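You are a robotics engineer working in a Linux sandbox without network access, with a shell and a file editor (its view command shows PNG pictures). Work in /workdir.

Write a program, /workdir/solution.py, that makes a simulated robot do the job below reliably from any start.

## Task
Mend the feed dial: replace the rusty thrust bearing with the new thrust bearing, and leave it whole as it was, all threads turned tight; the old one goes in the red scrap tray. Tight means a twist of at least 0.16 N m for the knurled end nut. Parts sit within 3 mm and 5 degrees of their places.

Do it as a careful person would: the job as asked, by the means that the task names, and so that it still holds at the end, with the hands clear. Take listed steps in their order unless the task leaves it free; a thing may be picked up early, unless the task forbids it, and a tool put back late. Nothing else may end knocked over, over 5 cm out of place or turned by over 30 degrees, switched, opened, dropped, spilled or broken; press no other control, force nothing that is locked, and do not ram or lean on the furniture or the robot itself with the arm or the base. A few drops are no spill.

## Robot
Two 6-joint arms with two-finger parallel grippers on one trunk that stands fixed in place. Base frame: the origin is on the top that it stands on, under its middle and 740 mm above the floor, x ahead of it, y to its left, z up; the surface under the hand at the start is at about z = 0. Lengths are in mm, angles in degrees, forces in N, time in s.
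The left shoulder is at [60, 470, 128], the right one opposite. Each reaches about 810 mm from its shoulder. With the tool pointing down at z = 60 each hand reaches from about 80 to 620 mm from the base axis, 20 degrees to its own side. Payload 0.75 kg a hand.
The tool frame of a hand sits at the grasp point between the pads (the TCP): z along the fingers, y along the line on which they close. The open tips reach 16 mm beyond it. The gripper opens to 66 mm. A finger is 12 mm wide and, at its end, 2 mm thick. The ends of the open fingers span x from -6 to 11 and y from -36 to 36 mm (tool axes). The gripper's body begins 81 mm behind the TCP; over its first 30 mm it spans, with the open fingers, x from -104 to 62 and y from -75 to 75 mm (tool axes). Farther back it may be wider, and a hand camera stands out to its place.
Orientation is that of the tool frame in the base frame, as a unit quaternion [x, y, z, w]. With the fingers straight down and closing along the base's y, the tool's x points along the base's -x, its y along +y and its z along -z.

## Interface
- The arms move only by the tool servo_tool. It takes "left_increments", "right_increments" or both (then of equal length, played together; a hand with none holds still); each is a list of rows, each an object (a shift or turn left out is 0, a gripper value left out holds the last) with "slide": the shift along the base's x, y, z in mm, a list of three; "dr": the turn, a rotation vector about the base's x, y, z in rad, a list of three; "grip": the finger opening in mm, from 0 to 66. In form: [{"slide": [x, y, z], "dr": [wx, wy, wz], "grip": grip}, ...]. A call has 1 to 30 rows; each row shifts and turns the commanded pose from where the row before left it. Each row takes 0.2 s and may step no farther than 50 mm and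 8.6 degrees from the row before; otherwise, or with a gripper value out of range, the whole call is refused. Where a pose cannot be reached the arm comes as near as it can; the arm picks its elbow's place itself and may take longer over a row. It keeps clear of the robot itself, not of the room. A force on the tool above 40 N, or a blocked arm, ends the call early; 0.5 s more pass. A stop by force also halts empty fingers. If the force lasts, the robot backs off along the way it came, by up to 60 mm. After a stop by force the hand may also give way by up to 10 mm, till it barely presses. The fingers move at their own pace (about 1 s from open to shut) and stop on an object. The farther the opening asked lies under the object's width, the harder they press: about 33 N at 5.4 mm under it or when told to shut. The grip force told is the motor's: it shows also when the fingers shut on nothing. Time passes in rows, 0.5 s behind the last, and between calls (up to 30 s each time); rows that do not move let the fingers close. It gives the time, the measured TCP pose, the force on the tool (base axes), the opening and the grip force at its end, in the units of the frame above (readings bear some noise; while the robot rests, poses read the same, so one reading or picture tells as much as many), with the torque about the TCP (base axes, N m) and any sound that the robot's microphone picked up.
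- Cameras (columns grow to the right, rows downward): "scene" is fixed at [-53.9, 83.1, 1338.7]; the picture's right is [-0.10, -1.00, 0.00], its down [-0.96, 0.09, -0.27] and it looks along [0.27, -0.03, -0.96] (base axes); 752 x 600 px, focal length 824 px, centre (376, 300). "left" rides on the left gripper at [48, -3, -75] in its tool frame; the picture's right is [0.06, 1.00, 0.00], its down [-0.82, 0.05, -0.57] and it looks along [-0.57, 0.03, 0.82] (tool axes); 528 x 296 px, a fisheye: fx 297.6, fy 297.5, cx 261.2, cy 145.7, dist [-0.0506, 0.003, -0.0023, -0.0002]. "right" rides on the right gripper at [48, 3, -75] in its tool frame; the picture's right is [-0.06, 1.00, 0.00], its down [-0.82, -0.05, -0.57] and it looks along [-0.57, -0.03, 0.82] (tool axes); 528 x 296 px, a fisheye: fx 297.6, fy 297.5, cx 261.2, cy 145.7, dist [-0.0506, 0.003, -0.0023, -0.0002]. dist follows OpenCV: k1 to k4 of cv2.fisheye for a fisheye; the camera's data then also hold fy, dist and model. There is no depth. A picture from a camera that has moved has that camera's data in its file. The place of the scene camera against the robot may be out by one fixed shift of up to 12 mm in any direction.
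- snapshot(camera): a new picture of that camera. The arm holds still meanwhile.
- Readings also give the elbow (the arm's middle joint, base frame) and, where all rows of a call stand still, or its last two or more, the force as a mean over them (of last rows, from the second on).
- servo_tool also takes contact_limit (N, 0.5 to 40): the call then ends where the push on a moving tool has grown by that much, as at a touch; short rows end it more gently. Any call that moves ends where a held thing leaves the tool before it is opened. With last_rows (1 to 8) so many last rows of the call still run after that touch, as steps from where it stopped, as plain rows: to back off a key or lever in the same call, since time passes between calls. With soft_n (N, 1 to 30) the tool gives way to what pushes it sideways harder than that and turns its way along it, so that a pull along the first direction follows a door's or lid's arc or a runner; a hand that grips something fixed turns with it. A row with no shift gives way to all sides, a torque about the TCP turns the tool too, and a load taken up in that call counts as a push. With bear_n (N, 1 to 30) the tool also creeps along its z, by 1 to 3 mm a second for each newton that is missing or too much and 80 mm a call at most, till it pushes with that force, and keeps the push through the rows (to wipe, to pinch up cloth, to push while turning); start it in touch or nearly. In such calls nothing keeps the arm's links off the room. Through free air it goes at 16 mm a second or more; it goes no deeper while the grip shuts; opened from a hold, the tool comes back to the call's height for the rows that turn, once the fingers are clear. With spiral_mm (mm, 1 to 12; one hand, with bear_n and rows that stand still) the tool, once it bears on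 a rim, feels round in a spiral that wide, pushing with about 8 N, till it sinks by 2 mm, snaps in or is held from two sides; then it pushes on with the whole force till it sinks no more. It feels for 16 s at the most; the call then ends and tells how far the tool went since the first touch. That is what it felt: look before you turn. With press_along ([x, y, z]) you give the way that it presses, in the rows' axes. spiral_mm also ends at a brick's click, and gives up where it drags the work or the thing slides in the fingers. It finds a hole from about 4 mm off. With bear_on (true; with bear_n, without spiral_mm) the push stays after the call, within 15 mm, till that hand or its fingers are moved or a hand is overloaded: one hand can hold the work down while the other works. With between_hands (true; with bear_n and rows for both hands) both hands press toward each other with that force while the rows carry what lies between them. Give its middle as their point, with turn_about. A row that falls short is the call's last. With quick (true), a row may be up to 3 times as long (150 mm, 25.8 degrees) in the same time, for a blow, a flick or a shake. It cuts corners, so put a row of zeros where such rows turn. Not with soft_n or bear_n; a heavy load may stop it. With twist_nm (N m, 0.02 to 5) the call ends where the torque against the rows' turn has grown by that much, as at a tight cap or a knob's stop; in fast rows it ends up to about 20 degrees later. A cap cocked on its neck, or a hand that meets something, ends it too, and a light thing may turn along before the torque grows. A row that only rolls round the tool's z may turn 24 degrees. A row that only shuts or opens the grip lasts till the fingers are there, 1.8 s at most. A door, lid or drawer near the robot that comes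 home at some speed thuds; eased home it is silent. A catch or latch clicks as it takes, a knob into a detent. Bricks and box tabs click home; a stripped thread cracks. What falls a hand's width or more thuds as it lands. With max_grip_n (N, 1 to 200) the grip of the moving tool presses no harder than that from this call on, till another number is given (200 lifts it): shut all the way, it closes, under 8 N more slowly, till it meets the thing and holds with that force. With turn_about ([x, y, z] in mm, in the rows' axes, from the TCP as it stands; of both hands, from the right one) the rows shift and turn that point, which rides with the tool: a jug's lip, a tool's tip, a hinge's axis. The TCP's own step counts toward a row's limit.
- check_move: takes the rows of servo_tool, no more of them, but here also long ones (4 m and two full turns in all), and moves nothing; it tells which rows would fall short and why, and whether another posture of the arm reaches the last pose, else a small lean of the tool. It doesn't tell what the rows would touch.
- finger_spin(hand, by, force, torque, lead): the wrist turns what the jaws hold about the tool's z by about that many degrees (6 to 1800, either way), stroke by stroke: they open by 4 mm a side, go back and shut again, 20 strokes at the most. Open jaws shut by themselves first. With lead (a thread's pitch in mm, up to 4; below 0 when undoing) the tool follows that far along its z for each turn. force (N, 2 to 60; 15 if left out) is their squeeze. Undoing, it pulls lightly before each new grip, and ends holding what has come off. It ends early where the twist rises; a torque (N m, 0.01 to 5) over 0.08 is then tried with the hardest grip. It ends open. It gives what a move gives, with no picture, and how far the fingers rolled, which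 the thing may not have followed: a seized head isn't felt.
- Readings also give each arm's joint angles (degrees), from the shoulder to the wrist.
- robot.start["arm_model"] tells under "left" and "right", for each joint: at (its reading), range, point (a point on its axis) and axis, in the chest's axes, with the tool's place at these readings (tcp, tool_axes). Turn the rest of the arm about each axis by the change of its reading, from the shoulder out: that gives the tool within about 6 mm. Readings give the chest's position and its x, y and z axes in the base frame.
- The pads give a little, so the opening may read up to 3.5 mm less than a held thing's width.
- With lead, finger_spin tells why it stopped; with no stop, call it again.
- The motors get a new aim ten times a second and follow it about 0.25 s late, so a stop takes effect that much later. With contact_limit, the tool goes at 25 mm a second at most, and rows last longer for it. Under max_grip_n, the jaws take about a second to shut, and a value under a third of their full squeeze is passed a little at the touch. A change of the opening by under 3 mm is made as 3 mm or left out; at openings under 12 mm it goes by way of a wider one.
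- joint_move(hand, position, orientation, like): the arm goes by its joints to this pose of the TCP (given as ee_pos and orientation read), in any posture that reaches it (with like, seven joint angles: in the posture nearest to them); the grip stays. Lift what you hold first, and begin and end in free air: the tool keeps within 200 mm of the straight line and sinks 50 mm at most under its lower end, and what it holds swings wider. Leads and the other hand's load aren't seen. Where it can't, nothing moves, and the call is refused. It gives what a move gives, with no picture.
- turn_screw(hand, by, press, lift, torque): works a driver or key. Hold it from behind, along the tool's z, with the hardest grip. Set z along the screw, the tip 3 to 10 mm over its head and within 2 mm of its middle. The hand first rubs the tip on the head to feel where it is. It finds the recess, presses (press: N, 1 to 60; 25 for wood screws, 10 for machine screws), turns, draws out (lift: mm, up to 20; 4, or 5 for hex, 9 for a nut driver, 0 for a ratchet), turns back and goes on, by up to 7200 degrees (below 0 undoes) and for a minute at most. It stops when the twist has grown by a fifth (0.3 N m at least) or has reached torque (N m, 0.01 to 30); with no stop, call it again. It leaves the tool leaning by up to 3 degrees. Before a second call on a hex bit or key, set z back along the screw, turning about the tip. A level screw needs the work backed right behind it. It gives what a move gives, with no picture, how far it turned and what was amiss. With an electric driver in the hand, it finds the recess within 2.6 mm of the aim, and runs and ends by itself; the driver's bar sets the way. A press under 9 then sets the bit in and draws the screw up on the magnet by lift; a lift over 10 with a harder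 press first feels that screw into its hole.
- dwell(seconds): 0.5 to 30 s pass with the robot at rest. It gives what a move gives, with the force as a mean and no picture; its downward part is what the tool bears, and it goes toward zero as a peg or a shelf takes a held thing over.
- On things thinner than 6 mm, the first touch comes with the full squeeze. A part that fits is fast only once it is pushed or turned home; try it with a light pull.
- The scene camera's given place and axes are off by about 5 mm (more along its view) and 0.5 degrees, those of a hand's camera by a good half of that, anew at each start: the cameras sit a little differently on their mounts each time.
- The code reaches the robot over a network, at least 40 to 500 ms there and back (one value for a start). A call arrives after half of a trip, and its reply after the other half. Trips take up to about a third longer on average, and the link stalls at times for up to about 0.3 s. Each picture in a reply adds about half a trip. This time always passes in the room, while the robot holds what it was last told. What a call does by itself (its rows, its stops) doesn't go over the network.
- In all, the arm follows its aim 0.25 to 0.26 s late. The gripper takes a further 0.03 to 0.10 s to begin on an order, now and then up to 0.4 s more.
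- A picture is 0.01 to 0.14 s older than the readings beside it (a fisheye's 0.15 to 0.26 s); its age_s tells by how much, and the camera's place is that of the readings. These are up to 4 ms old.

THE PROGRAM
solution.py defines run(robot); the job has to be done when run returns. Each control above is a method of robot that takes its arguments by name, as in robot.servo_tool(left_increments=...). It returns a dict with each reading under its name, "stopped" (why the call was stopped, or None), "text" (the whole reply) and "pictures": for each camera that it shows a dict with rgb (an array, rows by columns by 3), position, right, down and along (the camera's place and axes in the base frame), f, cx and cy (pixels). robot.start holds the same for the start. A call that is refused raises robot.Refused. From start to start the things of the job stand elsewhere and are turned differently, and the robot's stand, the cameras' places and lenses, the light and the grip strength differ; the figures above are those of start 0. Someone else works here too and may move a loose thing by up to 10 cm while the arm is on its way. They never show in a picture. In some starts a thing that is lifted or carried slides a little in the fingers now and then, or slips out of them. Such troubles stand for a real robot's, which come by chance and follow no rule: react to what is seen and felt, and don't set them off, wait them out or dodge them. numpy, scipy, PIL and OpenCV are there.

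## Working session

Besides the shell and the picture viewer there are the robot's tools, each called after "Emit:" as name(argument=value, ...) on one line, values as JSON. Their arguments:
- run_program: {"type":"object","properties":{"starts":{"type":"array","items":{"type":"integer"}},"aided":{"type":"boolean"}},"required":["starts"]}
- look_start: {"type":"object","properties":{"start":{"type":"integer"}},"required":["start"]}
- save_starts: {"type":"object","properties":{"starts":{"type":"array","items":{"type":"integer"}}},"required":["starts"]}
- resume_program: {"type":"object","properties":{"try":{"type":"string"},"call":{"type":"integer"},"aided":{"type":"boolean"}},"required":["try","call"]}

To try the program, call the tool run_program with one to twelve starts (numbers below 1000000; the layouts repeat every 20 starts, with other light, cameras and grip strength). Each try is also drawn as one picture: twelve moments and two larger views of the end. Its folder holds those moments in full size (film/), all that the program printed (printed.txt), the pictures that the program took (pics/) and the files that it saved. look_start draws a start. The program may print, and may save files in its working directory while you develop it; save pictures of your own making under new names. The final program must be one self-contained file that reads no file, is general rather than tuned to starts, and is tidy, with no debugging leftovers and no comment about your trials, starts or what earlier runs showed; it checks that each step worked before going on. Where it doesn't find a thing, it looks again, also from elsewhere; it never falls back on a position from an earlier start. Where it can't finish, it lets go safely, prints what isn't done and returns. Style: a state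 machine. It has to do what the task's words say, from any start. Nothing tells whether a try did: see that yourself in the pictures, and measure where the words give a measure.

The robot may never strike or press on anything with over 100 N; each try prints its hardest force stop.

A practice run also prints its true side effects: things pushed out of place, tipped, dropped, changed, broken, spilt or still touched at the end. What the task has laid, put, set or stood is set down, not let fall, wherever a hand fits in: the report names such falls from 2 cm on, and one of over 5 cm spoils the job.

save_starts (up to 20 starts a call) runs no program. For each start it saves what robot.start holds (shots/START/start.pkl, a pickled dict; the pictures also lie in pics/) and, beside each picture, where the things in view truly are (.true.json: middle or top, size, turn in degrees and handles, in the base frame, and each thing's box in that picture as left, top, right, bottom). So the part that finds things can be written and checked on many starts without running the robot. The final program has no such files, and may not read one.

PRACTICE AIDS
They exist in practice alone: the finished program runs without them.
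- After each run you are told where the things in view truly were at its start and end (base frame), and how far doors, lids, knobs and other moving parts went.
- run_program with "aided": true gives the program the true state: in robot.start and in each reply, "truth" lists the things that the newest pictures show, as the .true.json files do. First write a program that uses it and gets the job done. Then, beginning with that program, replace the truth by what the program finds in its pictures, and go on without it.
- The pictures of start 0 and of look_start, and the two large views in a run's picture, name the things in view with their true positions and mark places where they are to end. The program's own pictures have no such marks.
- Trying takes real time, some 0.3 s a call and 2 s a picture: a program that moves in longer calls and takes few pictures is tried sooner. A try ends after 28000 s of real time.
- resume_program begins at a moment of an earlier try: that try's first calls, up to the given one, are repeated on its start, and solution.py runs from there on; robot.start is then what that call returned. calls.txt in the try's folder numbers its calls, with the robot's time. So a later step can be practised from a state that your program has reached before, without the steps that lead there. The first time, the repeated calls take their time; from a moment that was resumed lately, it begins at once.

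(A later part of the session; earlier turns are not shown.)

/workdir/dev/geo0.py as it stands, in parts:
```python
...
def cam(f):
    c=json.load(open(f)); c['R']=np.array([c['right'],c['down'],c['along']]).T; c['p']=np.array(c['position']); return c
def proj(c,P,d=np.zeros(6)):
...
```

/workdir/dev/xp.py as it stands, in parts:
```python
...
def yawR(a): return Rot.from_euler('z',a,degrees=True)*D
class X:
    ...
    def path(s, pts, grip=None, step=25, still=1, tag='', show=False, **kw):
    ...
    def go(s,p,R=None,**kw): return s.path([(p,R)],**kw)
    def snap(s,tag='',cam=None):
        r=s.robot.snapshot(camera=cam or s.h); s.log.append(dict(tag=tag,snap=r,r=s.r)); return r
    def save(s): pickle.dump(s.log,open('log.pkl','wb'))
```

View /workdir/pics/a.png

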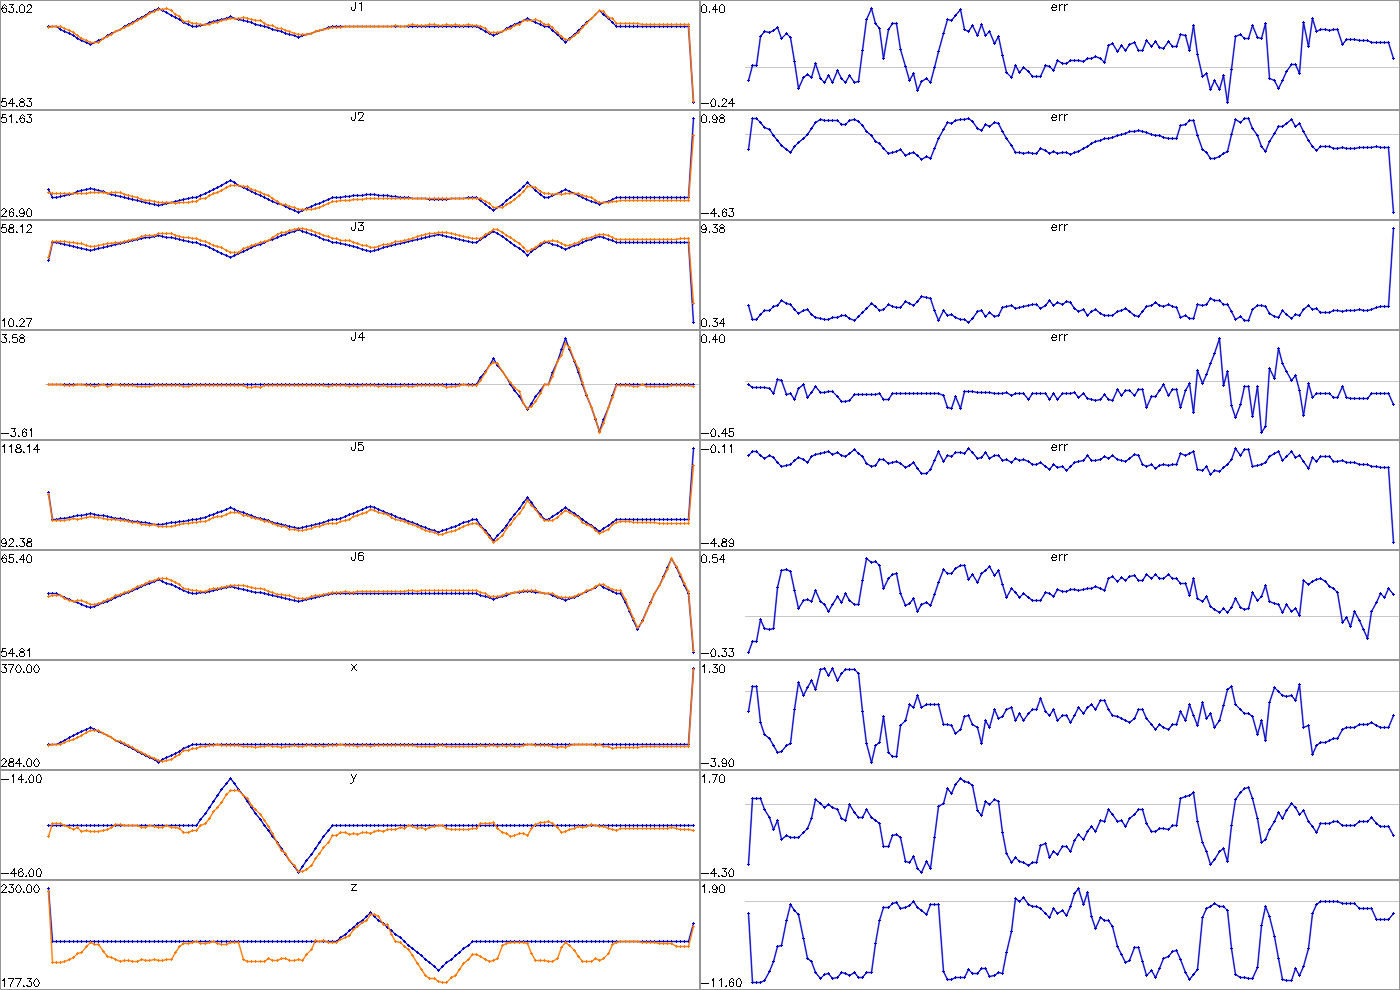

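```bash
cd /workdir; python3 - <<'EOF'
import pickle
L=pickle.load(open('runs/003_start0/log.pkl','rb'))
for l in L[-10:-7]:
    print([t for t in l['r']['text'].split('\n') if not t.startswith(('left','chest'))])
EOF
```

```text
['clock: 126.5', 'right_ee_pos: [368.7, -32.0, 208.3]', 'right_orientation: [0.002, 1.0, 0.0, 0.002]', 'right_force: [-7.9, -13.0, -4.9]', 'right_wrist_torque: [0.2, -0.2, -0.05]', 'right_width: 66.0', 'right_finger_force: 0.0', 'right_joint angles: [54.9, 47.3, 0.0, 19.0, -0.1, 113.6, 55.0]', 'right_elbow: [210.1, -256.9, 287.9]', "right joints allow a turn about the tool's z of: [120.0, -230.0]"]
['clock: 127.3', 'right_ee_pos: [369.1, -31.2, 208.4]', 'right_orientation: [0.002, 1.0, 0.0, 0.002]', 'right_force: [-5.2, -6.6, -1.9]', 'right_wrist_torque: [0.13, -0.15, -0.04]', 'right_width: 66.0', 'right_finger_force: 0.0', 'right_joint angles: [54.9, 48.3, 0.0, 17.0, -0.1, 114.6, 55.0]', 'right_elbow: [211.9, -254.1, 283.1]', 'right hand out of reach, approached as far as the arm can: row 1 (row 1: the arm is stretched; short by 6.0 mm and 0.0 degrees)', "right joints allow a turn about the tool's z of: [120.0, -230.0]"]
['clock: 128.1', 'right_ee_pos: [369.4, -30.8, 208.3]', 'right_orientation: [0.002, 1.0, 0.0, 0.002]', 'right_force: [-5.0, -7.4, -1.5]', 'right_wrist_torque: [0.2, -0.24, -0.04]', 'right_width: 66.0', 'right_finger_force: 0.0', 'right_joint angles: [54.9, 49.4, 0.0, 14.9, -0.1, 115.6, 55.0]', 'right_elbow: [213.3, -252.0, 277.9]', 'right hand out of reach, approached as far as the arm can: row 1 (row 1: the arm is stretched; short by 8.0 mm and 0.0 degrees)', "right joints allow a turn about the tool's z of: [120.0, -230.0]"]
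```

```bash
cd /workdir; cat > solution.py <<'EOF'
import sys; sys.path.insert(0,'/workdir/dev')
from xp import *
def run(robot):
    x=X(robot)
    dial=np.array([t['centre'] for t in robot.start['truth'] if t['name']=='knurled end nut'][0])*[1,1,0]
    x.log[0]['dial']=dial
    def view(d,a,z,yaw=None,tilt=0):
        u=np.array([np.cos(np.radians(a)),np.sin(np.radians(a)),0])
        R=yawR(a if yaw is None else yaw)
        if tilt: R=Rot.from_rotvec(np.radians(tilt)*np.cross(u,[0,0,1]))*R
        p=dial-u*d+[0,0,z]
        x.go([x.p[0],x.p[1],max(x.p[2],205)]); x.go([p[0],p[1],205],R,step=40); x.go(p,R,still=2)
        if 'out of reach' in x.r['text']: print('reach',d,a,z)
        x.snap('v')
    for a in (0,45,90,135): view(70,a,205)
    for a in (90,45,0,-40): view(40,a,195)
    for a in (0,45,90): view(0,a,192)
    view(0,-90,192)
    for a in (100,50,0):
        view(170,a,200); view(190,a,120,tilt=20); view(230,a,70,tilt=35)
    view(60,0,200)
    for e in np.eye(3):
        for s in (1,-1):
            c=x.p.copy(); x.go(c+e*s*12); x.go(c,still=2); x.snap('h')
    for e in np.eye(3):
        for s in (1,-1):
            R=x.R; x.go(x.p,Rot.from_rotvec(e*s*.1)*R); x.go(x.p,R,still=2); x.snap('h')
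    x.save()
EOF
```

```text
(no output)
```

Emit:
run_program(starts=[4,2,5], aided=true)

```text
start 4: the program ran to its end; ended at 174 s after 124 calls; force stops 0; side effects: none; picture: runs/004_start4/film.png
truly, at the start (base frame, mm): new thrust bearing middle [109.0, 45.0, 6.0], turned 63.0 degrees; graduated drum middle [320.0, -80.0, 93.0], turned -90.0 degrees; black lock ring middle [320.0, -80.0, 110.0], turned -90.0 degrees; ball crank middle [320.0, -86.0, 143.0], turned -90.0 degrees; knurled end nut middle [320.0, -80.0, 144.0], turned -90.0 degrees; rusty thrust bearing middle [320.0, -80.0, 76.0], turned -90.0 degrees; red scrap tray top [341.0, 100.0, 4.0], turned 80.0 degrees; green countersink middle [259.0, 453.0, 30.0], turned -90.0 degrees; yellow center drill middle [261.0, 509.0, 30.0], turned -90.0 degrees; bronze reducing sleeve middle [388.0, 453.0, 30.0], turned -90.0 degrees; red bar stop middle [259.0, 397.0, 30.0], turned -90.0 degrees; bronze reducing sleeve middle [388.0, 509.0, 30.0], turned -90.0 degrees; bronze reducing sleeve middle [388.0, 397.0, 30.0], turned -90.0 degrees; tooling board middle [305.0, 425.0, 15.0], turned -90.0 degrees; blue twist drill middle [250.0, 341.0, 30.0], turned -90.0 degrees; bronze reducing sleeve middle [388.0, 341.0, 30.0], turned -90.0 degrees
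truly, at the end (base frame, mm): new thrust bearing middle [109.0, 45.0, 6.0], turned 63.0 degrees; graduated drum middle [320.0, -80.0, 93.0], turned -90.0 degrees; black lock ring middle [320.0, -80.0, 110.0], turned -90.0 degrees; ball crank middle [320.0, -86.0, 143.0], turned -90.0 degrees; knurled end nut middle [320.0, -80.0, 144.0], turned -90.0 degrees; rusty thrust bearing middle [320.0, -80.0, 76.0], turned -90.0 degrees; red scrap tray top [341.0, 100.0, 4.0], turned 80.0 degrees; feed dial leaflet middle [598.0, -126.0, 133.0], turned -89.0 degrees; green countersink middle [259.0, 453.0, 30.0], turned -90.0 degrees; yellow center drill middle [261.0, 509.0, 30.0], turned -90.0 degrees; bronze reducing sleeve middle [388.0, 453.0, 30.0], turned -90.0 degrees; red bar stop middle [259.0, 397.0, 30.0], turned -90.0 degrees; bronze reducing sleeve middle [388.0, 509.0, 30.0], turned -90.0 degrees; bronze reducing sleeve middle [388.0, 397.0, 30.0], turned -90.0 degrees; tooling board middle [305.0, 425.0, 15.0], turned -90.0 degrees; blue twist drill middle [250.0, 341.0, 30.0], turned -90.0 degrees

start 2: the program ran to its end; ended at 163 s after 124 calls; force stops 0; side effects: none; picture: runs/004_start2/film.png
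truly, at the start (base frame, mm): new thrust bearing middle [170.0, -87.0, 6.0], turned -46.0 degrees; graduated drum middle [370.0, -130.0, 93.0], turned -90.0 degrees; black lock ring middle [370.0, -130.0, 110.0], turned -90.0 degrees; ball crank middle [370.0, -136.0, 143.0], turned -90.0 degrees; knurled end nut middle [370.0, -130.0, 144.0], turned -90.0 degrees; rusty thrust bearing middle [370.0, -130.0, 76.0], turned -90.0 degrees; red scrap tray top [388.0, 58.0, 4.0], turned 96.0 degrees; yellow center drill middle [310.0, 459.0, 30.0], turned -90.0 degrees; green countersink middle [309.0, 403.0, 30.0], turned -90.0 degrees; red bar stop middle [309.0, 347.0, 30.0], turned -90.0 degrees; bronze reducing sleeve middle [438.0, 459.0, 30.0], turned -90.0 degrees; bronze reducing sleeve middle [438.0, 403.0, 30.0], turned -90.0 degrees; tooling board middle [355.0, 375.0, 15.0], turned -90.0 degrees; blue twist drill middle [300.0, 291.0, 30.0], turned -90.0 degrees; bronze reducing sleeve middle [438.0, 347.0, 30.0], turned -90.0 degrees; bronze reducing sleeve middle [438.0, 291.0, 30.0], turned -90.0 degrees
truly, at the end (base frame, mm): new thrust bearing middle [170.0, -87.0, 6.0], turned -46.0 degrees; graduated drum middle [370.0, -130.0, 93.0], turned -90.0 degrees; black lock ring middle [370.0, -130.0, 110.0], turned -90.0 degrees; ball crank middle [370.0, -136.0, 143.0], turned -90.0 degrees; knurled end nut middle [370.0, -130.0, 144.0], turned -90.0 degrees; rusty thrust bearing middle [370.0, -130.0, 76.0], turned -90.0 degrees; red scrap tray top [388.0, 58.0, 4.0], turned 96.0 degrees; feed dial leaflet middle [627.0, -158.0, 133.0], turned -89.0 degrees; yellow center drill middle [310.0, 459.0, 30.0], turned -90.0 degrees; green countersink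 middle [309.0, 403.0, 30.0], turned -90.0 degrees; red bar stop middle [309.0, 347.0, 30.0], turned -90.0 degrees; bronze reducing sleeve middle [438.0, 459.0, 30.0], turned -90.0 degrees; bronze reducing sleeve middle [438.0, 403.0, 30.0], turned -90.0 degrees; tooling board middle [355.0, 375.0, 15.0], turned -90.0 degrees; red scrap tray middle [388.0, 58.0, 13.0], turned -84.0 degrees; blue twist drill middle [300.0, 291.0, 30.0], turned -90.0 degrees

start 5: the program ran to its end; ended at 140 s after 124 calls; force stops 0; side effects: none; picture: runs/004_start5/film.png
truly, at the start (base frame, mm): new thrust bearing middle [238.0, -106.0, 6.0], turned -114.0 degrees; graduated drum middle [320.0, -180.0, 93.0], turned -90.0 degrees; black lock ring middle [320.0, -180.0, 110.0], turned -90.0 degrees; ball crank middle [320.0, -186.0, 143.0], turned -90.0 degrees; knurled end nut middle [320.0, -180.0, 144.0], turned -90.0 degrees; red scrap tray top [324.0, 84.0, 4.0], turned 78.0 degrees; yellow center drill middle [260.0, 409.0, 30.0], turned -90.0 degrees; bronze reducing sleeve middle [388.0, 409.0, 30.0], turned -90.0 degrees; green countersink middle [259.0, 353.0, 30.0], turned -90.0 degrees; bronze reducing sleeve middle [388.0, 353.0, 30.0], turned -90.0 degrees; red bar stop middle [259.0, 297.0, 30.0], turned -90.0 degrees; tooling board middle [305.0, 325.0, 15.0], turned -90.0 degrees; bronze reducing sleeve middle [388.0, 297.0, 30.0], turned -90.0 degrees; blue twist drill middle [250.0, 241.0, 30.0], turned -90.0 degrees; bronze reducing sleeve middle [388.0, 241.0, 30.0], turned -90.0 degrees; feed dial leaflet middle [617.0, -222.0, 133.0], turned -90.0 degrees
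truly, at the end (base frame, mm): new thrust bearing middle [238.0, -106.0, 6.0], turned -114.0 degrees; graduated drum middle [320.0, -180.0, 93.0], turned -90.0 degrees; black lock ring middle [320.0, -180.0, 110.0], turned -90.0 degrees; ball crank middle [320.0, -186.0, 143.0], turned -89.0 degrees; knurled end nut middle [320.0, -180.0, 144.0], turned -90.0 degrees; red scrap tray top [324.0, 84.0, 4.0], turned 78.0 degrees; feed dial leaflet middle [617.0, -222.0, 133.0], turned -90.0 degrees; yellow center drill middle [260.0, 409.0, 30.0], turned -90.0 degrees; bronze reducing sleeve middle [388.0, 409.0, 30.0], turned -90.0 degrees; green countersink middle [259.0, 353.0, 30.0], turned -90.0 degrees; bronze reducing sleeve middle [388.0, 353.0, 30.0], turned -90.0 degrees; red bar stop middle [259.0, 297.0, 30.0], turned -90.0 degrees; tooling board middle [305.0, 325.0, 15.0], turned -90.0 degrees; bronze reducing sleeve middle [388.0, 297.0, 30.0], turned -90.0 degrees; blue twist drill middle [250.0, 241.0, 30.0], turned -90.0 degrees; bronze reducing sleeve middle [388.0, 241.0, 30.0], turned -90.0 degrees
reach 230 50 70
```

```bash
cd /workdir; mkdir -p src; cat > src/10_math.py <<'EOF'
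# ---------------------------------------------------------------------------
# Frames (4 x 4 matrices, mm)
# ---------------------------------------------------------------------------
EX, EY, EZ = np.eye(3)


def frame(place=(0, 0, 0), axes=None):
    pose = np.eye(4)
    pose[:3, 3] = place
    if axes is not None:
        pose[:3, :3] = axes
    return pose


def rotation(vector):
    return cv2.Rodrigues(np.asarray(vector, float))[0]


def turn_of(axes):
    """The rotation vector of a rotation matrix."""
    return Rotation.from_matrix(axes[:3, :3]).as_rotvec()


def upright(place, yaw=0.0):
    return frame(place, rotation(EZ * np.radians(yaw)))


def inverse(pose):
    return frame(-pose[:3, :3].T @ pose[:3, 3], pose[:3, :3].T)


def carry(pose, points):
    return np.asarray(points, float) @ pose[:3, :3].T + pose[:3, 3]


def nudged(pose, twist):
    """The pose shifted, and turned about its own origin, in the outer frame's axes."""
    return frame(pose[:3, 3] + twist[:3], rotation(twist[3:]) @ pose[:3, :3])


def shifted(pose, shift):
    return frame(pose[:3, 3] + shift, pose[:3, :3])


def gap(goal, pose):
    """The twist that nudges pose onto goal."""
    return np.r_[goal[:3, 3] - pose[:3, 3], turn_of(goal[:3, :3] @ pose[:3, :3].T)]


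def yaw_of(pose):
    return np.degrees(np.arctan2(pose[1, 0], pose[0, 0]))


def lean_of(pose):
    return np.degrees(np.arccos(min(1.0, abs(pose[2, 2]))))


def wrap(angle, period=360.0):
    return (angle + period / 2) % period - period / 2


def unit(vectors):
    return vectors / np.maximum(norm(vectors, axis=-1, keepdims=True), 1e-9)


def spread(shift, tilt, yaw=None):
    """Covariance of a twist from deviations in mm and degrees."""
    turns = np.radians([tilt, tilt, tilt if yaw is None else yaw])
    return np.diag(np.r_[np.ones(3) * shift, turns] ** 2)


def lever(arm):
    """Maps a twist about one point to the same motion about the point `arm` away."""
    matrix = np.eye(6)
    matrix[:3, 3:] = np.cross(np.eye(3), arm).T
    return matrix


EOF
cat > src/00_head.py <<'EOF'
import cv2
import numpy as np
from numpy.linalg import norm
from scipy.spatial.transform import Rotation

EOF
cat > src/20_picture.py <<'EOF'
# ---------------------------------------------------------------------------
# Pictures, and fitting the outline of a known shape to their edges
# ---------------------------------------------------------------------------
class Picture:
    """One camera picture. `pose` is the best knowledge of where the camera was."""

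    def __init__(self, data):
        self.rgb = data["rgb"].astype(np.float32)
        self.size = np.array(self.rgb.shape[1::-1])
        self.focal = np.array([data["f"], data.get("fy", data["f"])])
        self.centre = np.array([data["cx"], data["cy"]])
        self.dist = data["dist"] if data.get("model") == "fisheye" else None
        axes = np.array([data["right"], data["down"], data["along"]]).T
        self.told = frame(data["position"], Rotation.from_matrix(axes).as_matrix())
        self.pose = self.told
        self.hidden = np.zeros(self.rgb.shape[:2], np.uint8)
        self.smooth = cv2.GaussianBlur(self.rgb, (0, 0), 0.7)

    def _bend(self, angle):
        return angle * np.polyval([*self.dist[::-1], 1], angle ** 2)

    def lens(self, points):
        """Pixels of points given in the camera's frame."""
        side, depth = points[..., :2], points[..., 2:]
        if self.dist is None:
            return self.centre + self.focal * side / np.maximum(depth, 1.0)
        angle = np.arctan2(norm(side, axis=-1, keepdims=True), depth)
        return self.centre + self.focal * unit(side) * self._bend(np.minimum(angle, 1.45))

    def project(self, points):
        return self.lens(carry(inverse(self.pose), points))

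    def rays(self, pixels):
        """Directions of pixels in the base frame."""
        side = (np.asarray(pixels, float) - self.centre) / self.focal
        bent = norm(side, axis=-1, keepdims=True)
        angle = np.arctan(bent) if self.dist is None else bent
        for _ in range(0 if self.dist is None else 8):
            angle = angle + bent - self._bend(angle)
        rays = np.concatenate([unit(side) * np.sin(angle), np.cos(angle)], -1)
        return rays @ self.pose[:3, :3].T

    def on_level(self, pixels, height):
        rays, eye = self.rays(pixels), self.pose[:3, 3]
        return eye + rays * (height - eye[2]) / np.minimum(rays[..., 2:], -1e-3)

    def shows(self, pixels, margin=2):
        inside = np.all((pixels >= margin) & (pixels <= self.size - 1 - margin), axis=-1)
        cells = np.clip(np.rint(pixels), 0, self.size - 1).astype(int)
        return inside & (self.hidden[cells[..., 1], cells[..., 0]] == 0)

    def sample(self, pixels, image=None):
        image = self.smooth if image is None else image
        flat = np.asarray(pixels, np.float32).reshape(-1, 2)
        count = len(flat)
        grid = np.resize(flat, (count // 1024 + 1, 1024, 2))
        values = cv2.remap(image, grid, None, cv2.INTER_LINEAR, borderMode=cv2.BORDER_REPLICATE)
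        return values.reshape(-1, *image.shape[2:])[:count].reshape(pixels.shape[:-1] + image.shape[2:])

    def grain(self, blur):
        """Direction of the edges as a doubled angle, of length near 1 on clear ones."""
        along_u = cv2.Sobel(self.smooth, cv2.CV_32F, 1, 0, scale=1 / 8)
        along_v = cv2.Sobel(self.smooth, cv2.CV_32F, 0, 1, scale=1 / 8)
        uu, vv, uv = ((a * b).sum(2) for a, b in
                      ((along_u, along_u), (along_v, along_v), (along_u, along_v)))
        field = np.dstack([uu - vv, 2 * uv]) / (uu + vv + 30.0)[..., None]
        field[self.hidden > 0] = 0
        return cv2.GaussianBlur(field, (0, 0), blur)


class Shape:
    """Edges and solids of a rigid thing in its own frame.

    rings (x, y, z, radius) are level circles, walls (x, y, radius, foot, top) are
    upright cylinders that show an outline, lines (from, to) are straight edges,
    and solids (x, y, radius, foot, top) are cylinders that hide what lies behind.
    """

    def __init__(self, rings=(), walls=(), lines=(), solids=()):
        self.rings, self.walls, self.lines, self.solids = map(list, (rings, walls, lines, solids))

    def __add__(self, other):
        return Shape(self.rings + other.rings, self.walls + other.walls,
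                     self.lines + other.lines, self.solids + other.solids)

    def raised(self, height):
        def lift(cylinders):
            return [(x, y, r, foot + height, top + height) for x, y, r, foot, top in cylinders]
        return Shape([(x, y, z + height, r) for x, y, z, r in self.rings], lift(self.walls),
                     [np.add(line, EZ * height) for line in self.lines], lift(self.solids))

    def edges(self, eye, pitch):
        """Points along all edges as seen from eye, with their directions."""
        points, tangents, lines = [np.zeros((0, 3))], [np.zeros((0, 3))], list(self.lines)
        for x, y, z, radius in self.rings:
            angles = np.linspace(0, 2 * np.pi, max(12, int(2 * np.pi * radius / pitch)), endpoint=False)
            outward = np.c_[np.cos(angles), np.sin(angles), 0 * angles]
            points.append((x, y, z) + radius * outward)
            tangents.append(np.cross(EZ, outward))
        for x, y, radius, foot, top in self.walls:
            distance = np.hypot(eye[0] - x, eye[1] - y)
            for side in (-1, 1) if distance > 1.15 * radius else ():
                angle = np.arctan2(eye[1] - y, eye[0] - x) + side * np.arccos(radius / distance)
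                rim = (x + radius * np.cos(angle), y + radius * np.sin(angle))
                lines.append(((*rim, foot), (*rim, top)))
        for start, end in np.reshape(lines, (-1, 2, 3)):
            count = max(2, int(norm(end - start) / pitch))
            points.append(start + np.outer((np.arange(count) + 0.5) / count, end - start))
            tangents.append(np.tile(unit(end - start), (count, 1)))
        return np.vstack(points), np.vstack(tangents)

    def hides(self, points, eye, margin=-0.3):
        hidden = np.zeros(len(points), bool)
        ray = eye - points
        rise = np.where(abs(ray[:, 2]) < 1e-6, 1e-6, ray[:, 2])
        for x, y, radius, foot, top in self.solids:
            ends = (np.array([[foot - margin], [top + margin]]) - points[:, 2]) / rise
            first, last = np.maximum(ends.min(0), 0), np.minimum(ends.max(0), 1)
            offset = points[:, :2] - (x, y)
            nearest = -(offset * ray[:, :2]).sum(1) / np.maximum((ray[:, :2] ** 2).sum(1), 1e-9)
            passing = offset + np.clip(nearest, first, last)[:, None] * ray[:, :2]
            hidden |= (first < last) & (norm(passing, axis=1) < radius + margin)
        return hidden


def outline(picture, shape, pose, screens=(), step=2.5):
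    """The visible edge points of a shape: in its frame, as pixels, and their normals."""
    eye = carry(inverse(pose), picture.pose[:3, 3])
    points, tangents = shape.edges(eye, step * max(norm(eye) - 40, 80) / picture.focal[0])
    seen = ~shape.hides(points, eye)
    for screen, screen_pose in screens:
        into = inverse(screen_pose)
        seen &= ~screen.hides(carry(into @ pose, points), carry(into, picture.pose[:3, 3]), 1.0)
    pixels = picture.project(carry(pose, points))
    along = unit(picture.project(carry(pose, points + 0.1 * tangents)) - pixels)
    seen &= picture.shows(pixels)
    return points[seen], pixels[seen], (along[:, ::-1] * (1, -1))[seen]


def nearest_edges(picture, pixels, normals, reach):
    """For each pixel, the offset of the best edge along its normal, and its contrast."""
    steps = np.arange(-reach - 1.0, reach + 1.01, 0.5)
    across = pixels[:, None] + steps[:, None] * normals[:, None]
    along = (normals[:, ::-1] * (1, -1))[:, None]
    profile = sum(picture.sample(across + k * along) for k in (-1, 0, 1)) / 3
    slope = norm(profile[:, 2:] - profile[:, :-2], axis=2)
    before, here, after = slope[:, :-2], slope[:, 1:-1], slope[:, 2:]
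    merit = np.sqrt(here) * np.exp(-0.5 * (steps[2:-2] / (0.75 * reach)) ** 2)
    merit *= (here >= before) & (here > after)
    rows, best = np.arange(len(pixels)), merit.argmax(1)
    before, here, after = before[rows, best], here[rows, best], after[rows, best]
    fraction = 0.5 * (before - after) / np.minimum(before - 2 * here + after, -1e-6)
    return steps[2:-2][best] + 0.5 * np.clip(fraction, -1, 1), here * (merit[rows, best] > 0)


Fit = namedtuple("Fit", "pose information share count")


def fit_shape(picture, shape, guess, doubt, screens=(), reaches=(5, 3.5, 2.5, 1.5, 1.5), start=None):
    """Move a shape from a guess of covariance `doubt` onto the picture's edges."""
    pose = guess if start is None else start
    prior = np.linalg.inv(doubt)
    probes = np.diag([0.01] * 3 + [1e-4] * 3)
    for reach in reaches:
        points, pixels, normals = outline(picture, shape, pose, screens)
        if len(points) < 8:
            return Fit(guess, np.zeros((6, 6)), 0.0, 0)
        offsets, contrast = nearest_edges(picture, pixels, normals, reach)
        targets = pixels + offsets[:, None] * normals
        trust = contrast ** 2 / (contrast ** 2 + 25.0) * (contrast > 2.5)
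        slopes = np.stack([((picture.project(carry(nudged(pose, probe), points)) - pixels)
                            * normals).sum(1) / probe.sum() for probe in probes], 1)
        for scale in (0.6 * reach, 0.4 * reach, 0.3 * reach):
            misses = ((targets - picture.project(carry(pose, points))) * normals).sum(1)
            weights = trust / (1 + (misses / scale) ** 2) ** 2 / max(scale, 1.0) ** 2
            information = slopes.T @ (weights[:, None] * slopes)
            pull = slopes.T @ (weights * misses) + prior @ gap(guess, pose)
            pose = nudged(pose, np.linalg.solve(information + prior, pull))
    return Fit(pose, information, float(np.mean(trust * (abs(misses) < 0.9))), len(points))


def match_map(field, pixels, normals, shifts):
    """How well an outline agrees with the picture's grain under each of some shifts."""
    doubled = np.c_[normals[:, 0] ** 2 - normals[:, 1] ** 2, 2 * normals[:, 0] * normals[:, 1]]
    cells = np.rint(pixels + shifts[:, None]).astype(int)
    inside = np.all((cells >= 0) & (cells < field.shape[1::-1]), axis=2)
    cells[~inside] = 0
    return ((field[cells[..., 1], cells[..., 0]] * doubled).sum(2) * inside).mean(1)


def square_grid(half, step):
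    ticks = np.arange(-(half // step), half // step + 1) * step
    return np.stack(np.meshgrid(ticks, ticks), -1).reshape(-1, 2)


def best_apart(scores, places, count, apart):
    """Indices of the highest scores whose places lie at least `apart` from each other."""
    scores, chosen = np.array(scores, float), []
    while len(chosen) < count and np.isfinite(scores).any():
        chosen.append(int(scores.argmax()))
        scores[norm(places - places[chosen[-1]], axis=1) < apart] = -np.inf
    return chosen


EOF
sed -i '1i from collections import namedtuple\n' src/00_head.py
cat > dev/lib.py <<'EOF'
import glob,pickle,sys,os,json
for f in sorted(glob.glob('/workdir/src/*.py')): exec(compile(open(f).read(),f,'exec'))
np.set_printoptions(precision=2,suppress=True,linewidth=170)
def draw(pic,items,scale=2,crop=None,text=''):
    im=cv2.resize(np.clip(pic.rgb,0,255).astype(np.uint8),None,fx=scale,fy=scale,interpolation=cv2.INTER_CUBIC)
    for px,col in items:
        for u,v in px: cv2.circle(im,(int(((u+.5)*scale-.5)*16),int(((v+.5)*scale-.5)*16)),10,col,-1,cv2.LINE_AA,4)
    if crop is not None:
        im=cv2.getRectSubPix(im,(int(crop[2]*scale),int(crop[3]*scale)),(float(crop[0]*scale),float(crop[1]*scale)))
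    cv2.putText(im,text,(3,12),0,.45,(255,255,0))
    return im
def sheet(ims,cols,out='/workdir/pics/a.png'):
    ims=list(ims)
    while len(ims)%cols: ims.append(0*ims[0])
    cv2.imwrite(out,np.vstack([np.hstack(ims[i:i+cols]) for i in range(0,len(ims),cols)])[...,::-1])
def readpose(r,h): return frame(r[h+'_ee_pos'],Rotation.from_quat(r[h+'_orientation']).as_matrix())
EOF
cat > dev/fing.py <<'EOF'
import sys; sys.path.insert(0,'/workdir/dev')
from lib import *
ims=[]
for i in range(20):
    s=pickle.load(open(f'shots/{i}/start.pkl','rb'))
    for h in ('left','right'):
        p=Picture(s['pictures'][h]); M=inverse(readpose(s,h))@p.told
        if i<4 or i==13: print(i,h,M[:3,3],np.degrees(turn_of(M)),p.focal,p.centre,p.dist)
        if h=='right' and i<12: ims.append(np.hstack([draw(p,[],3,(160,110,70,70),str(i)),draw(p,[],3,(362,100,70,70))]))
sheet(ims,3)
EOF
python3 dev/fing.py
```

```text
0 left [ 48.8   -2.46 -76.96] [-27.98 -26.48  83.61] [297.6 297.5] [261.2 145.7] [-0.05  0.   -0.   -0.  ]
0 right [ 48.68   4.03 -75.47] [-26.86 -28.62  90.23] [297.6 297.5] [261.2 145.7] [-0.05  0.   -0.   -0.  ]
1 left [ 48.56  -2.72 -77.05] [-28.17 -26.36  83.62] [297.6 297.5] [261.2 145.7] [-0.05  0.   -0.   -0.  ]
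1 right [ 47.98   4.18 -75.39] [-26.99 -28.44  90.3 ] [297.6 297.5] [261.2 145.7] [-0.05  0.   -0.   -0.  ]
2 left [ 48.28  -2.5  -76.93] [-27.97 -26.5   83.55] [297.6 297.5] [261.2 145.7] [-0.05  0.   -0.   -0.  ]
2 right [ 48.38   3.98 -75.57] [-26.75 -28.52  90.27] [297.6 297.5] [261.2 145.7] [-0.05  0.   -0.   -0.  ]
3 left [ 48.5   -3.11 -76.86] [-28.16 -26.55  83.55] [297.6 297.5] [261.2 145.7] [-0.05  0.   -0.   -0.  ]
3 right [ 48.44   3.73 -75.47] [-26.89 -28.57  90.2 ] [297.6 297.5] [261.2 145.7] [-0.05  0.   -0.   -0.  ]
13 left [ 48.12  -2.95 -76.62] [-28.06 -26.29  83.61] [297.6 297.5] [261.2 145.7] [-0.05  0.   -0.   -0.  ]
13 right [ 48.35   3.9  -75.53] [-26.77 -28.5   90.21] [297.6 297.5] [261.2 145.7] [-0.05  0.   -0.   -0.  ]
```

View /workdir/pics/a.png

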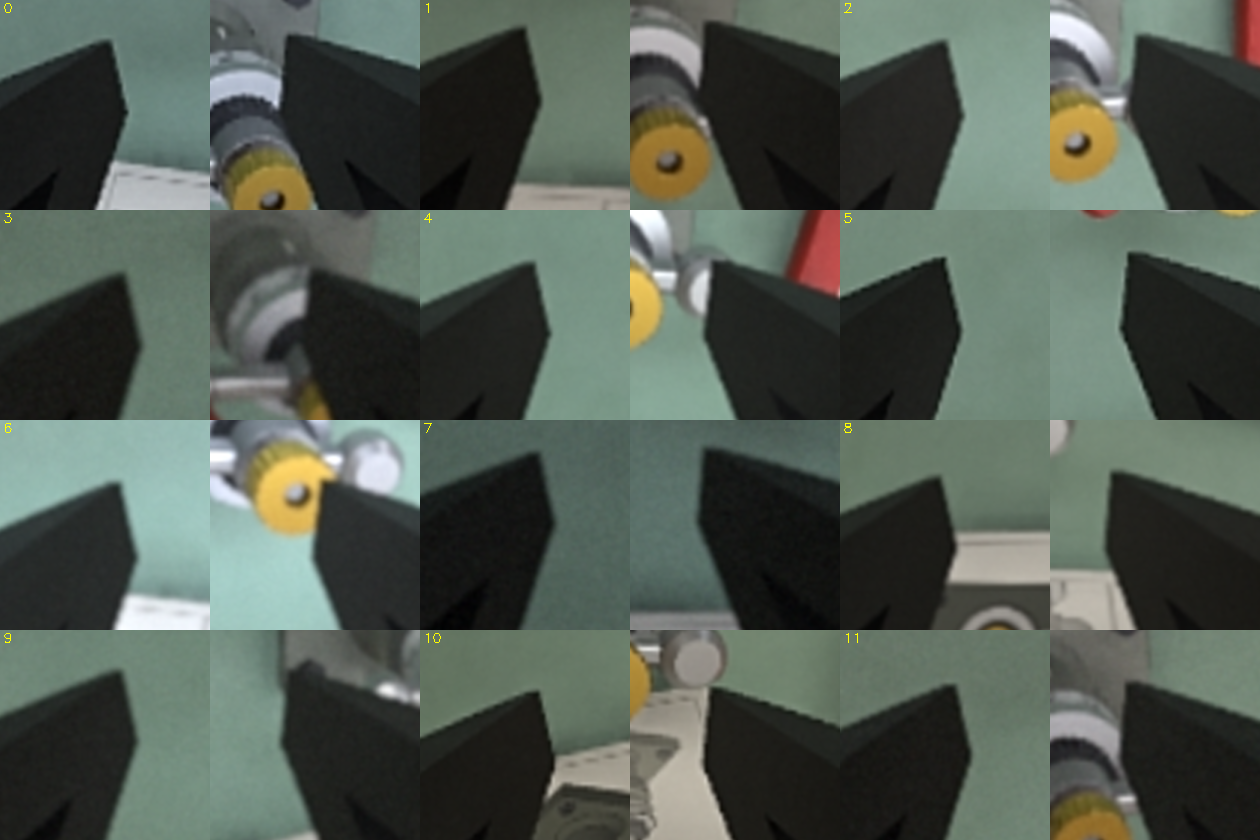

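```bash
cd /workdir; cat > dev/fing.py <<'EOF'
import sys; sys.path.insert(0,'/workdir/dev')
from lib import *
from scipy.optimize import least_squares
s=pickle.load(open('shots/4/start.pkl','rb'))
p=Picture(s['pictures']['right']); p.pose=inverse(readpose(s,'right'))@p.told
for y,L in ((-33,[(162.8,91.8),(167.8,115.8),(158.5,144.2),(124,290)]),(33,[(354.2,81.5),(351.5,106.8),(360.8,134.2),(395,278)])):
    r=p.rays(L); e=p.pose[:3,3]; print(e+r*((y-e[1])/r[:,1:2]))
def model(g,w):
    L=[]
    for sg in (-1,1):
        y=lambda d:sg*(w/2+d)
        A=np.array([g[0],y(g[7]),g[1]]);B=np.array([g[2],y(g[7]),g[1]]);C=np.array([g[3],y(g[4]),-12]);A2=np.array([g[0],y(g[8]),g[1]]);E=np.array([g[5],y(g[6]),-5])
        for a,b,t0 in ((A,B,.12),(B,C,.06),(A2,E,.1)): L.append((a+(b-a)*t0,b-(b-a)*.1))
    return Shape(lines=L)
g=np.array([5,16,-5,-9,0,9,13,0,.7])
data=[]
for i in range(20):
    s=pickle.load(open(f'shots/{i}/start.pkl','rb'))
    for h in ('left','right'):
        p=Picture(s['pictures'][h]); p.pose=inverse(readpose(s,h))@p.told; data.append([p,66,(i,h)])
for l in pickle.load(open('runs/002_start4/log.pkl','rb'))[3:7]:
    p=Picture(l[1]['pictures']['right']); p.pose=data[9][0].pose; data.append([p,int(l[0][1:]),(4,'right')])
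ims=[]
for k in (9,0,5,41,43): 
    p,w,_=data[k]; ims.append(draw(p,[(outline(p,model(g,w),np.eye(4))[1],(255,0,0))],2,(260,140,300,160)))
sheet(ims,2)
pickle.dump(g,open('/tmp/g.pkl','wb'))
EOF
python3 dev/fing.py
```

```text
[[  9.07 -33.    16.37]
 [ -0.43 -33.    15.83]
 [ -3.05 -33.     1.41]
 [-12.33 -33.   -47.26]]
[[  9.87  33.    13.82]
 [ -0.1   33.    14.38]
 [ -3.18  33.     1.31]
 [-15.57  33.   -44.11]]
```

View /workdir/pics/a.png

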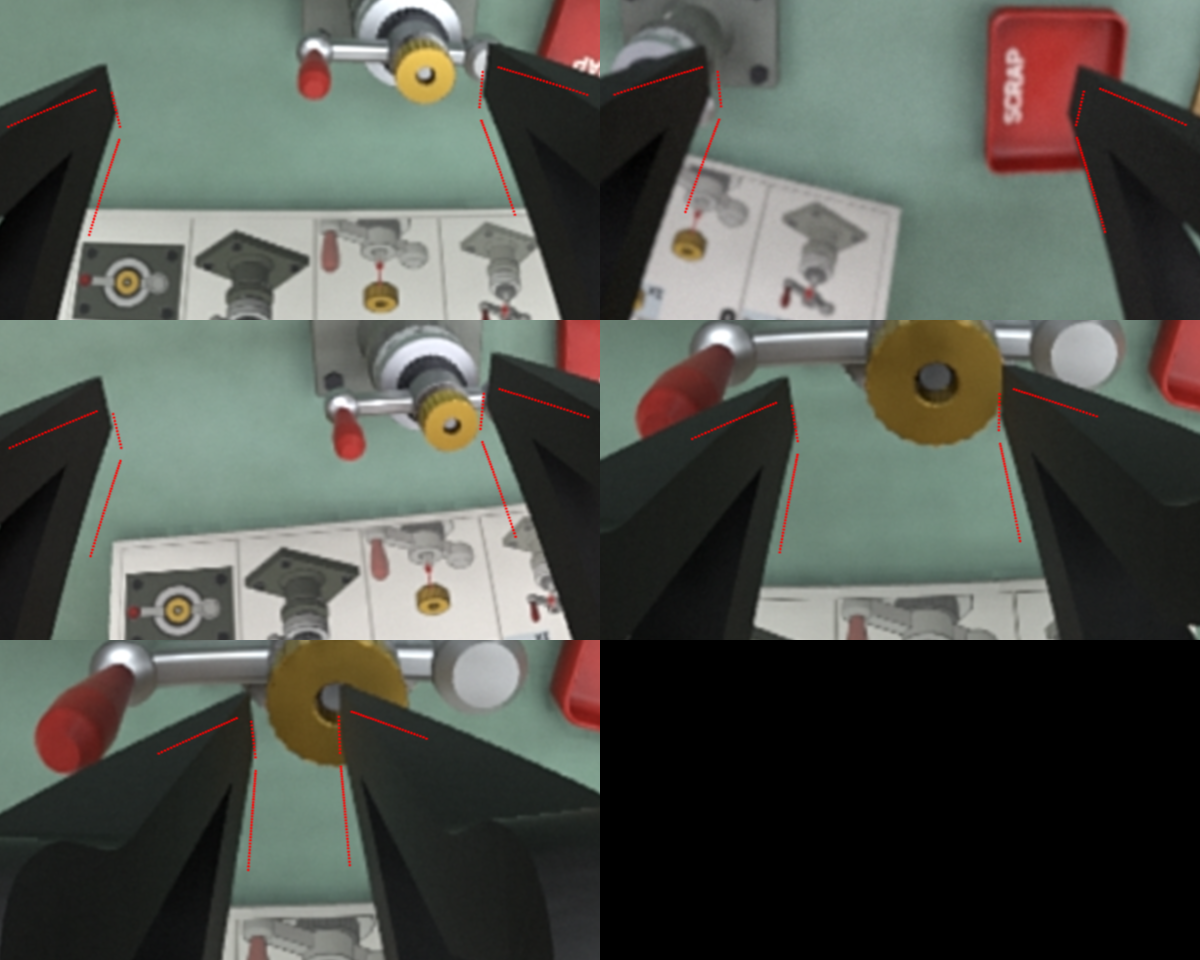

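```bash
cd /workdir; cat > dev/fing.py <<'EOF'
import sys; sys.path.insert(0,'/workdir/dev')
from lib import *
from scipy.optimize import least_squares
def model(g,w):
    L=[]
    for sg in (-1,1):
        y=lambda d:sg*(w/2+d)
        A=np.array([g[0],y(g[7]),g[1]]);B=np.array([g[2],y(g[7]),g[1]]);C=np.array([g[3],y(g[4]),-20]);A2=np.array([g[0],y(g[8]),g[1]]);E=np.array([g[5],y(g[6]),-5])
        for a,b,t0 in ((A,B,.12),(B,C,.05),(A2,E,.1)): L.append((a+(b-a)*t0,b-(b-a)*.1))
    return Shape(lines=L)
g0=np.array([9.5,15.5,-.3,-7.5,0,14,13,0,.3]); g=g0.copy()
data=[]
for i in range(20):
    s=pickle.load(open(f'shots/{i}/start.pkl','rb'))
    for h in ('left','right'):
        p=Picture(s['pictures'][h]); p.pose=inverse(readpose(s,h))@p.told; data.append([p,66,len(data)])
for l in pickle.load(open('runs/002_start4/log.pkl','rb'))[3:7]:
    p=Picture(l[1]['pictures']['right']); p.pose=data[9][0].pose; data.append([p,int(l[0][1:]),9])
D=spread(2.,.25)
poses=[]
for p,w,k in data[:40]:
    sh=model(g,w); _,px,n=outline(p,sh,np.eye(4)); S=square_grid(14,1); sc=match_map(p.grain(1.5),px,n,S); d=S[sc.argmax()]
    st=frame(p.pose[:3,:3]@np.r_[d*103/297,0])
    poses.append(fit_shape(p,sh,np.eye(4),D,start=st).pose)
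x=np.r_[g,np.concatenate([gap(P,np.eye(4)) for P in poses])]
def pts(g,w):
    return np.vstack([a+np.outer(np.linspace(0,1,n),b-a) for (a,b),n in zip(model(g,w).lines,[8,25,18]*2)])
def tang(g,w): return np.vstack([np.tile(unit(b-a),(n,1)) for (a,b),n in zip(model(g,w).lines,[8,25,18]*2)])
for it,reach in enumerate((4,3,2,1.5)):
    obs=[]
    for p,w,k in data:
        P=nudged(np.eye(4),x[9+6*k:15+6*k]); px=p.project(carry(P,pts(x[:9],w))); al=unit(p.project(carry(P,pts(x[:9],w)+.1*tang(x[:9],w)))-px); n=al[:,::-1]*(1,-1)
        o,c=nearest_edges(p,px,n,reach); obs.append((px+o[:,None]*n,n,(c>8)*1.))
    def res(x,pr=True):
        out=[]; c={w:pts(x[:9],w) for w in set(d[1] for d in data)}
        for (p,w,k),(t,n,wt) in zip(data,obs):
            out.append(((t-p.project(carry(nudged(np.eye(4),x[9+6*k:15+6*k]),c[w])))*n).sum(1)*wt)
        out=np.concatenate(out); out=np.arcsinh(out/.3)*.6
        return np.r_[out,(x[9:].reshape(-1,6)/np.sqrt(np.diag(D))).ravel(),(x[:9]-g0)/3] if pr else out
    from scipy.sparse import lil_matrix
    S=lil_matrix((len(res(x)),len(x))); S[:,:9]=1
    for j,(p,w,k) in enumerate(data): S[j*102:(j+1)*102,9+6*k:15+6*k]=1
    for j in range(240): S[len(data)*102+j,9+j]=1
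    x=least_squares(res,x,jac_sparsity=S,x_scale='jac',max_nfev=15).x; print(x[:9],np.median(abs(res(x,False)))/2)
T=x[9:].reshape(-1,6).copy(); 
tip=np.array([carry(nudged(np.eye(4),t),[5,0,10])-[5,0,10] for t in T]); T[:,3:]=np.degrees(T[:,3:])
for a in (0,1): print(tip[a::2].mean(0),tip[a::2].std(0),T[a::2,3:].mean(0),T[a::2,3:].std(0))
# against the nominal mount
for a,h in ((0,-1),(1,1)):
    M=np.array([gap(inverse(nudged(np.eye(4),x[9+6*k:15+6*k]))@data[k][0].pose,np.eye(4)) for k in range(a,40,2)]); M0=np.array([gap(data[k][0].pose,np.eye(4)) for k in range(a,40,2)])
    print('true mount',M[:,:3].mean(0),M[:,:3].std(0),'told',M0[:,:3].mean(0),M0[:,:3].std(0),np.degrees(M0[:,3:].std(0)),np.degrees(M[:,3:].std(0)))
ims=[]
for k in (9,0,7,43): 
    p,w,j=data[k]; ims.append(draw(p,[(outline(p,model(x[:9],w),nudged(np.eye(4),x[9+6*j:15+6*j]))[1],(255,0,0))],2,(260,140,320,160)))
sheet(ims,2)
EOF
time python3 dev/fing.py
```

```text
[  9.46  16.11  -0.26 -11.98   2.81  13.88  10.31  -0.07   3.07] 0.07458890041116362
[  9.48  15.97  -0.25 -13.     3.45  13.86  10.82  -0.04   2.49] 0.06958863180896677
[  9.5   15.94  -0.24 -12.99   3.46  13.85  10.87  -0.04   2.43] 0.06575036022668218
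[  9.51  15.92  -0.24 -13.     3.47  13.84  10.89  -0.04   2.39] 0.06537683771078975
[-0.03 -0.44 -0.28] [2.22 1.24 2.32] [ 0.08 -0.    0.18] [0.15 0.12 0.25]
[-0.08 -0.04  0.32] [1.46 1.41 2.2 ] [ 0.01  0.01 -0.13] [0.13 0.11 0.2 ]
true mount [ 48.49  -2.53 -76.45] [2.21 1.27 2.28] told [ 48.47  -2.71 -76.73] [0.25 0.15 0.2 ] [0.07 0.09 0.05] [0.13 0.14 0.27]
true mount [ 48.54   4.07 -75.89] [1.46 1.4  2.22] told [ 48.45   3.95 -75.58] [0.2  0.13 0.11] [0.08 0.07 0.06] [0.15 0.11 0.17]
real	0m5.658s
user	0m5.551s
sys	0m0.299s
```

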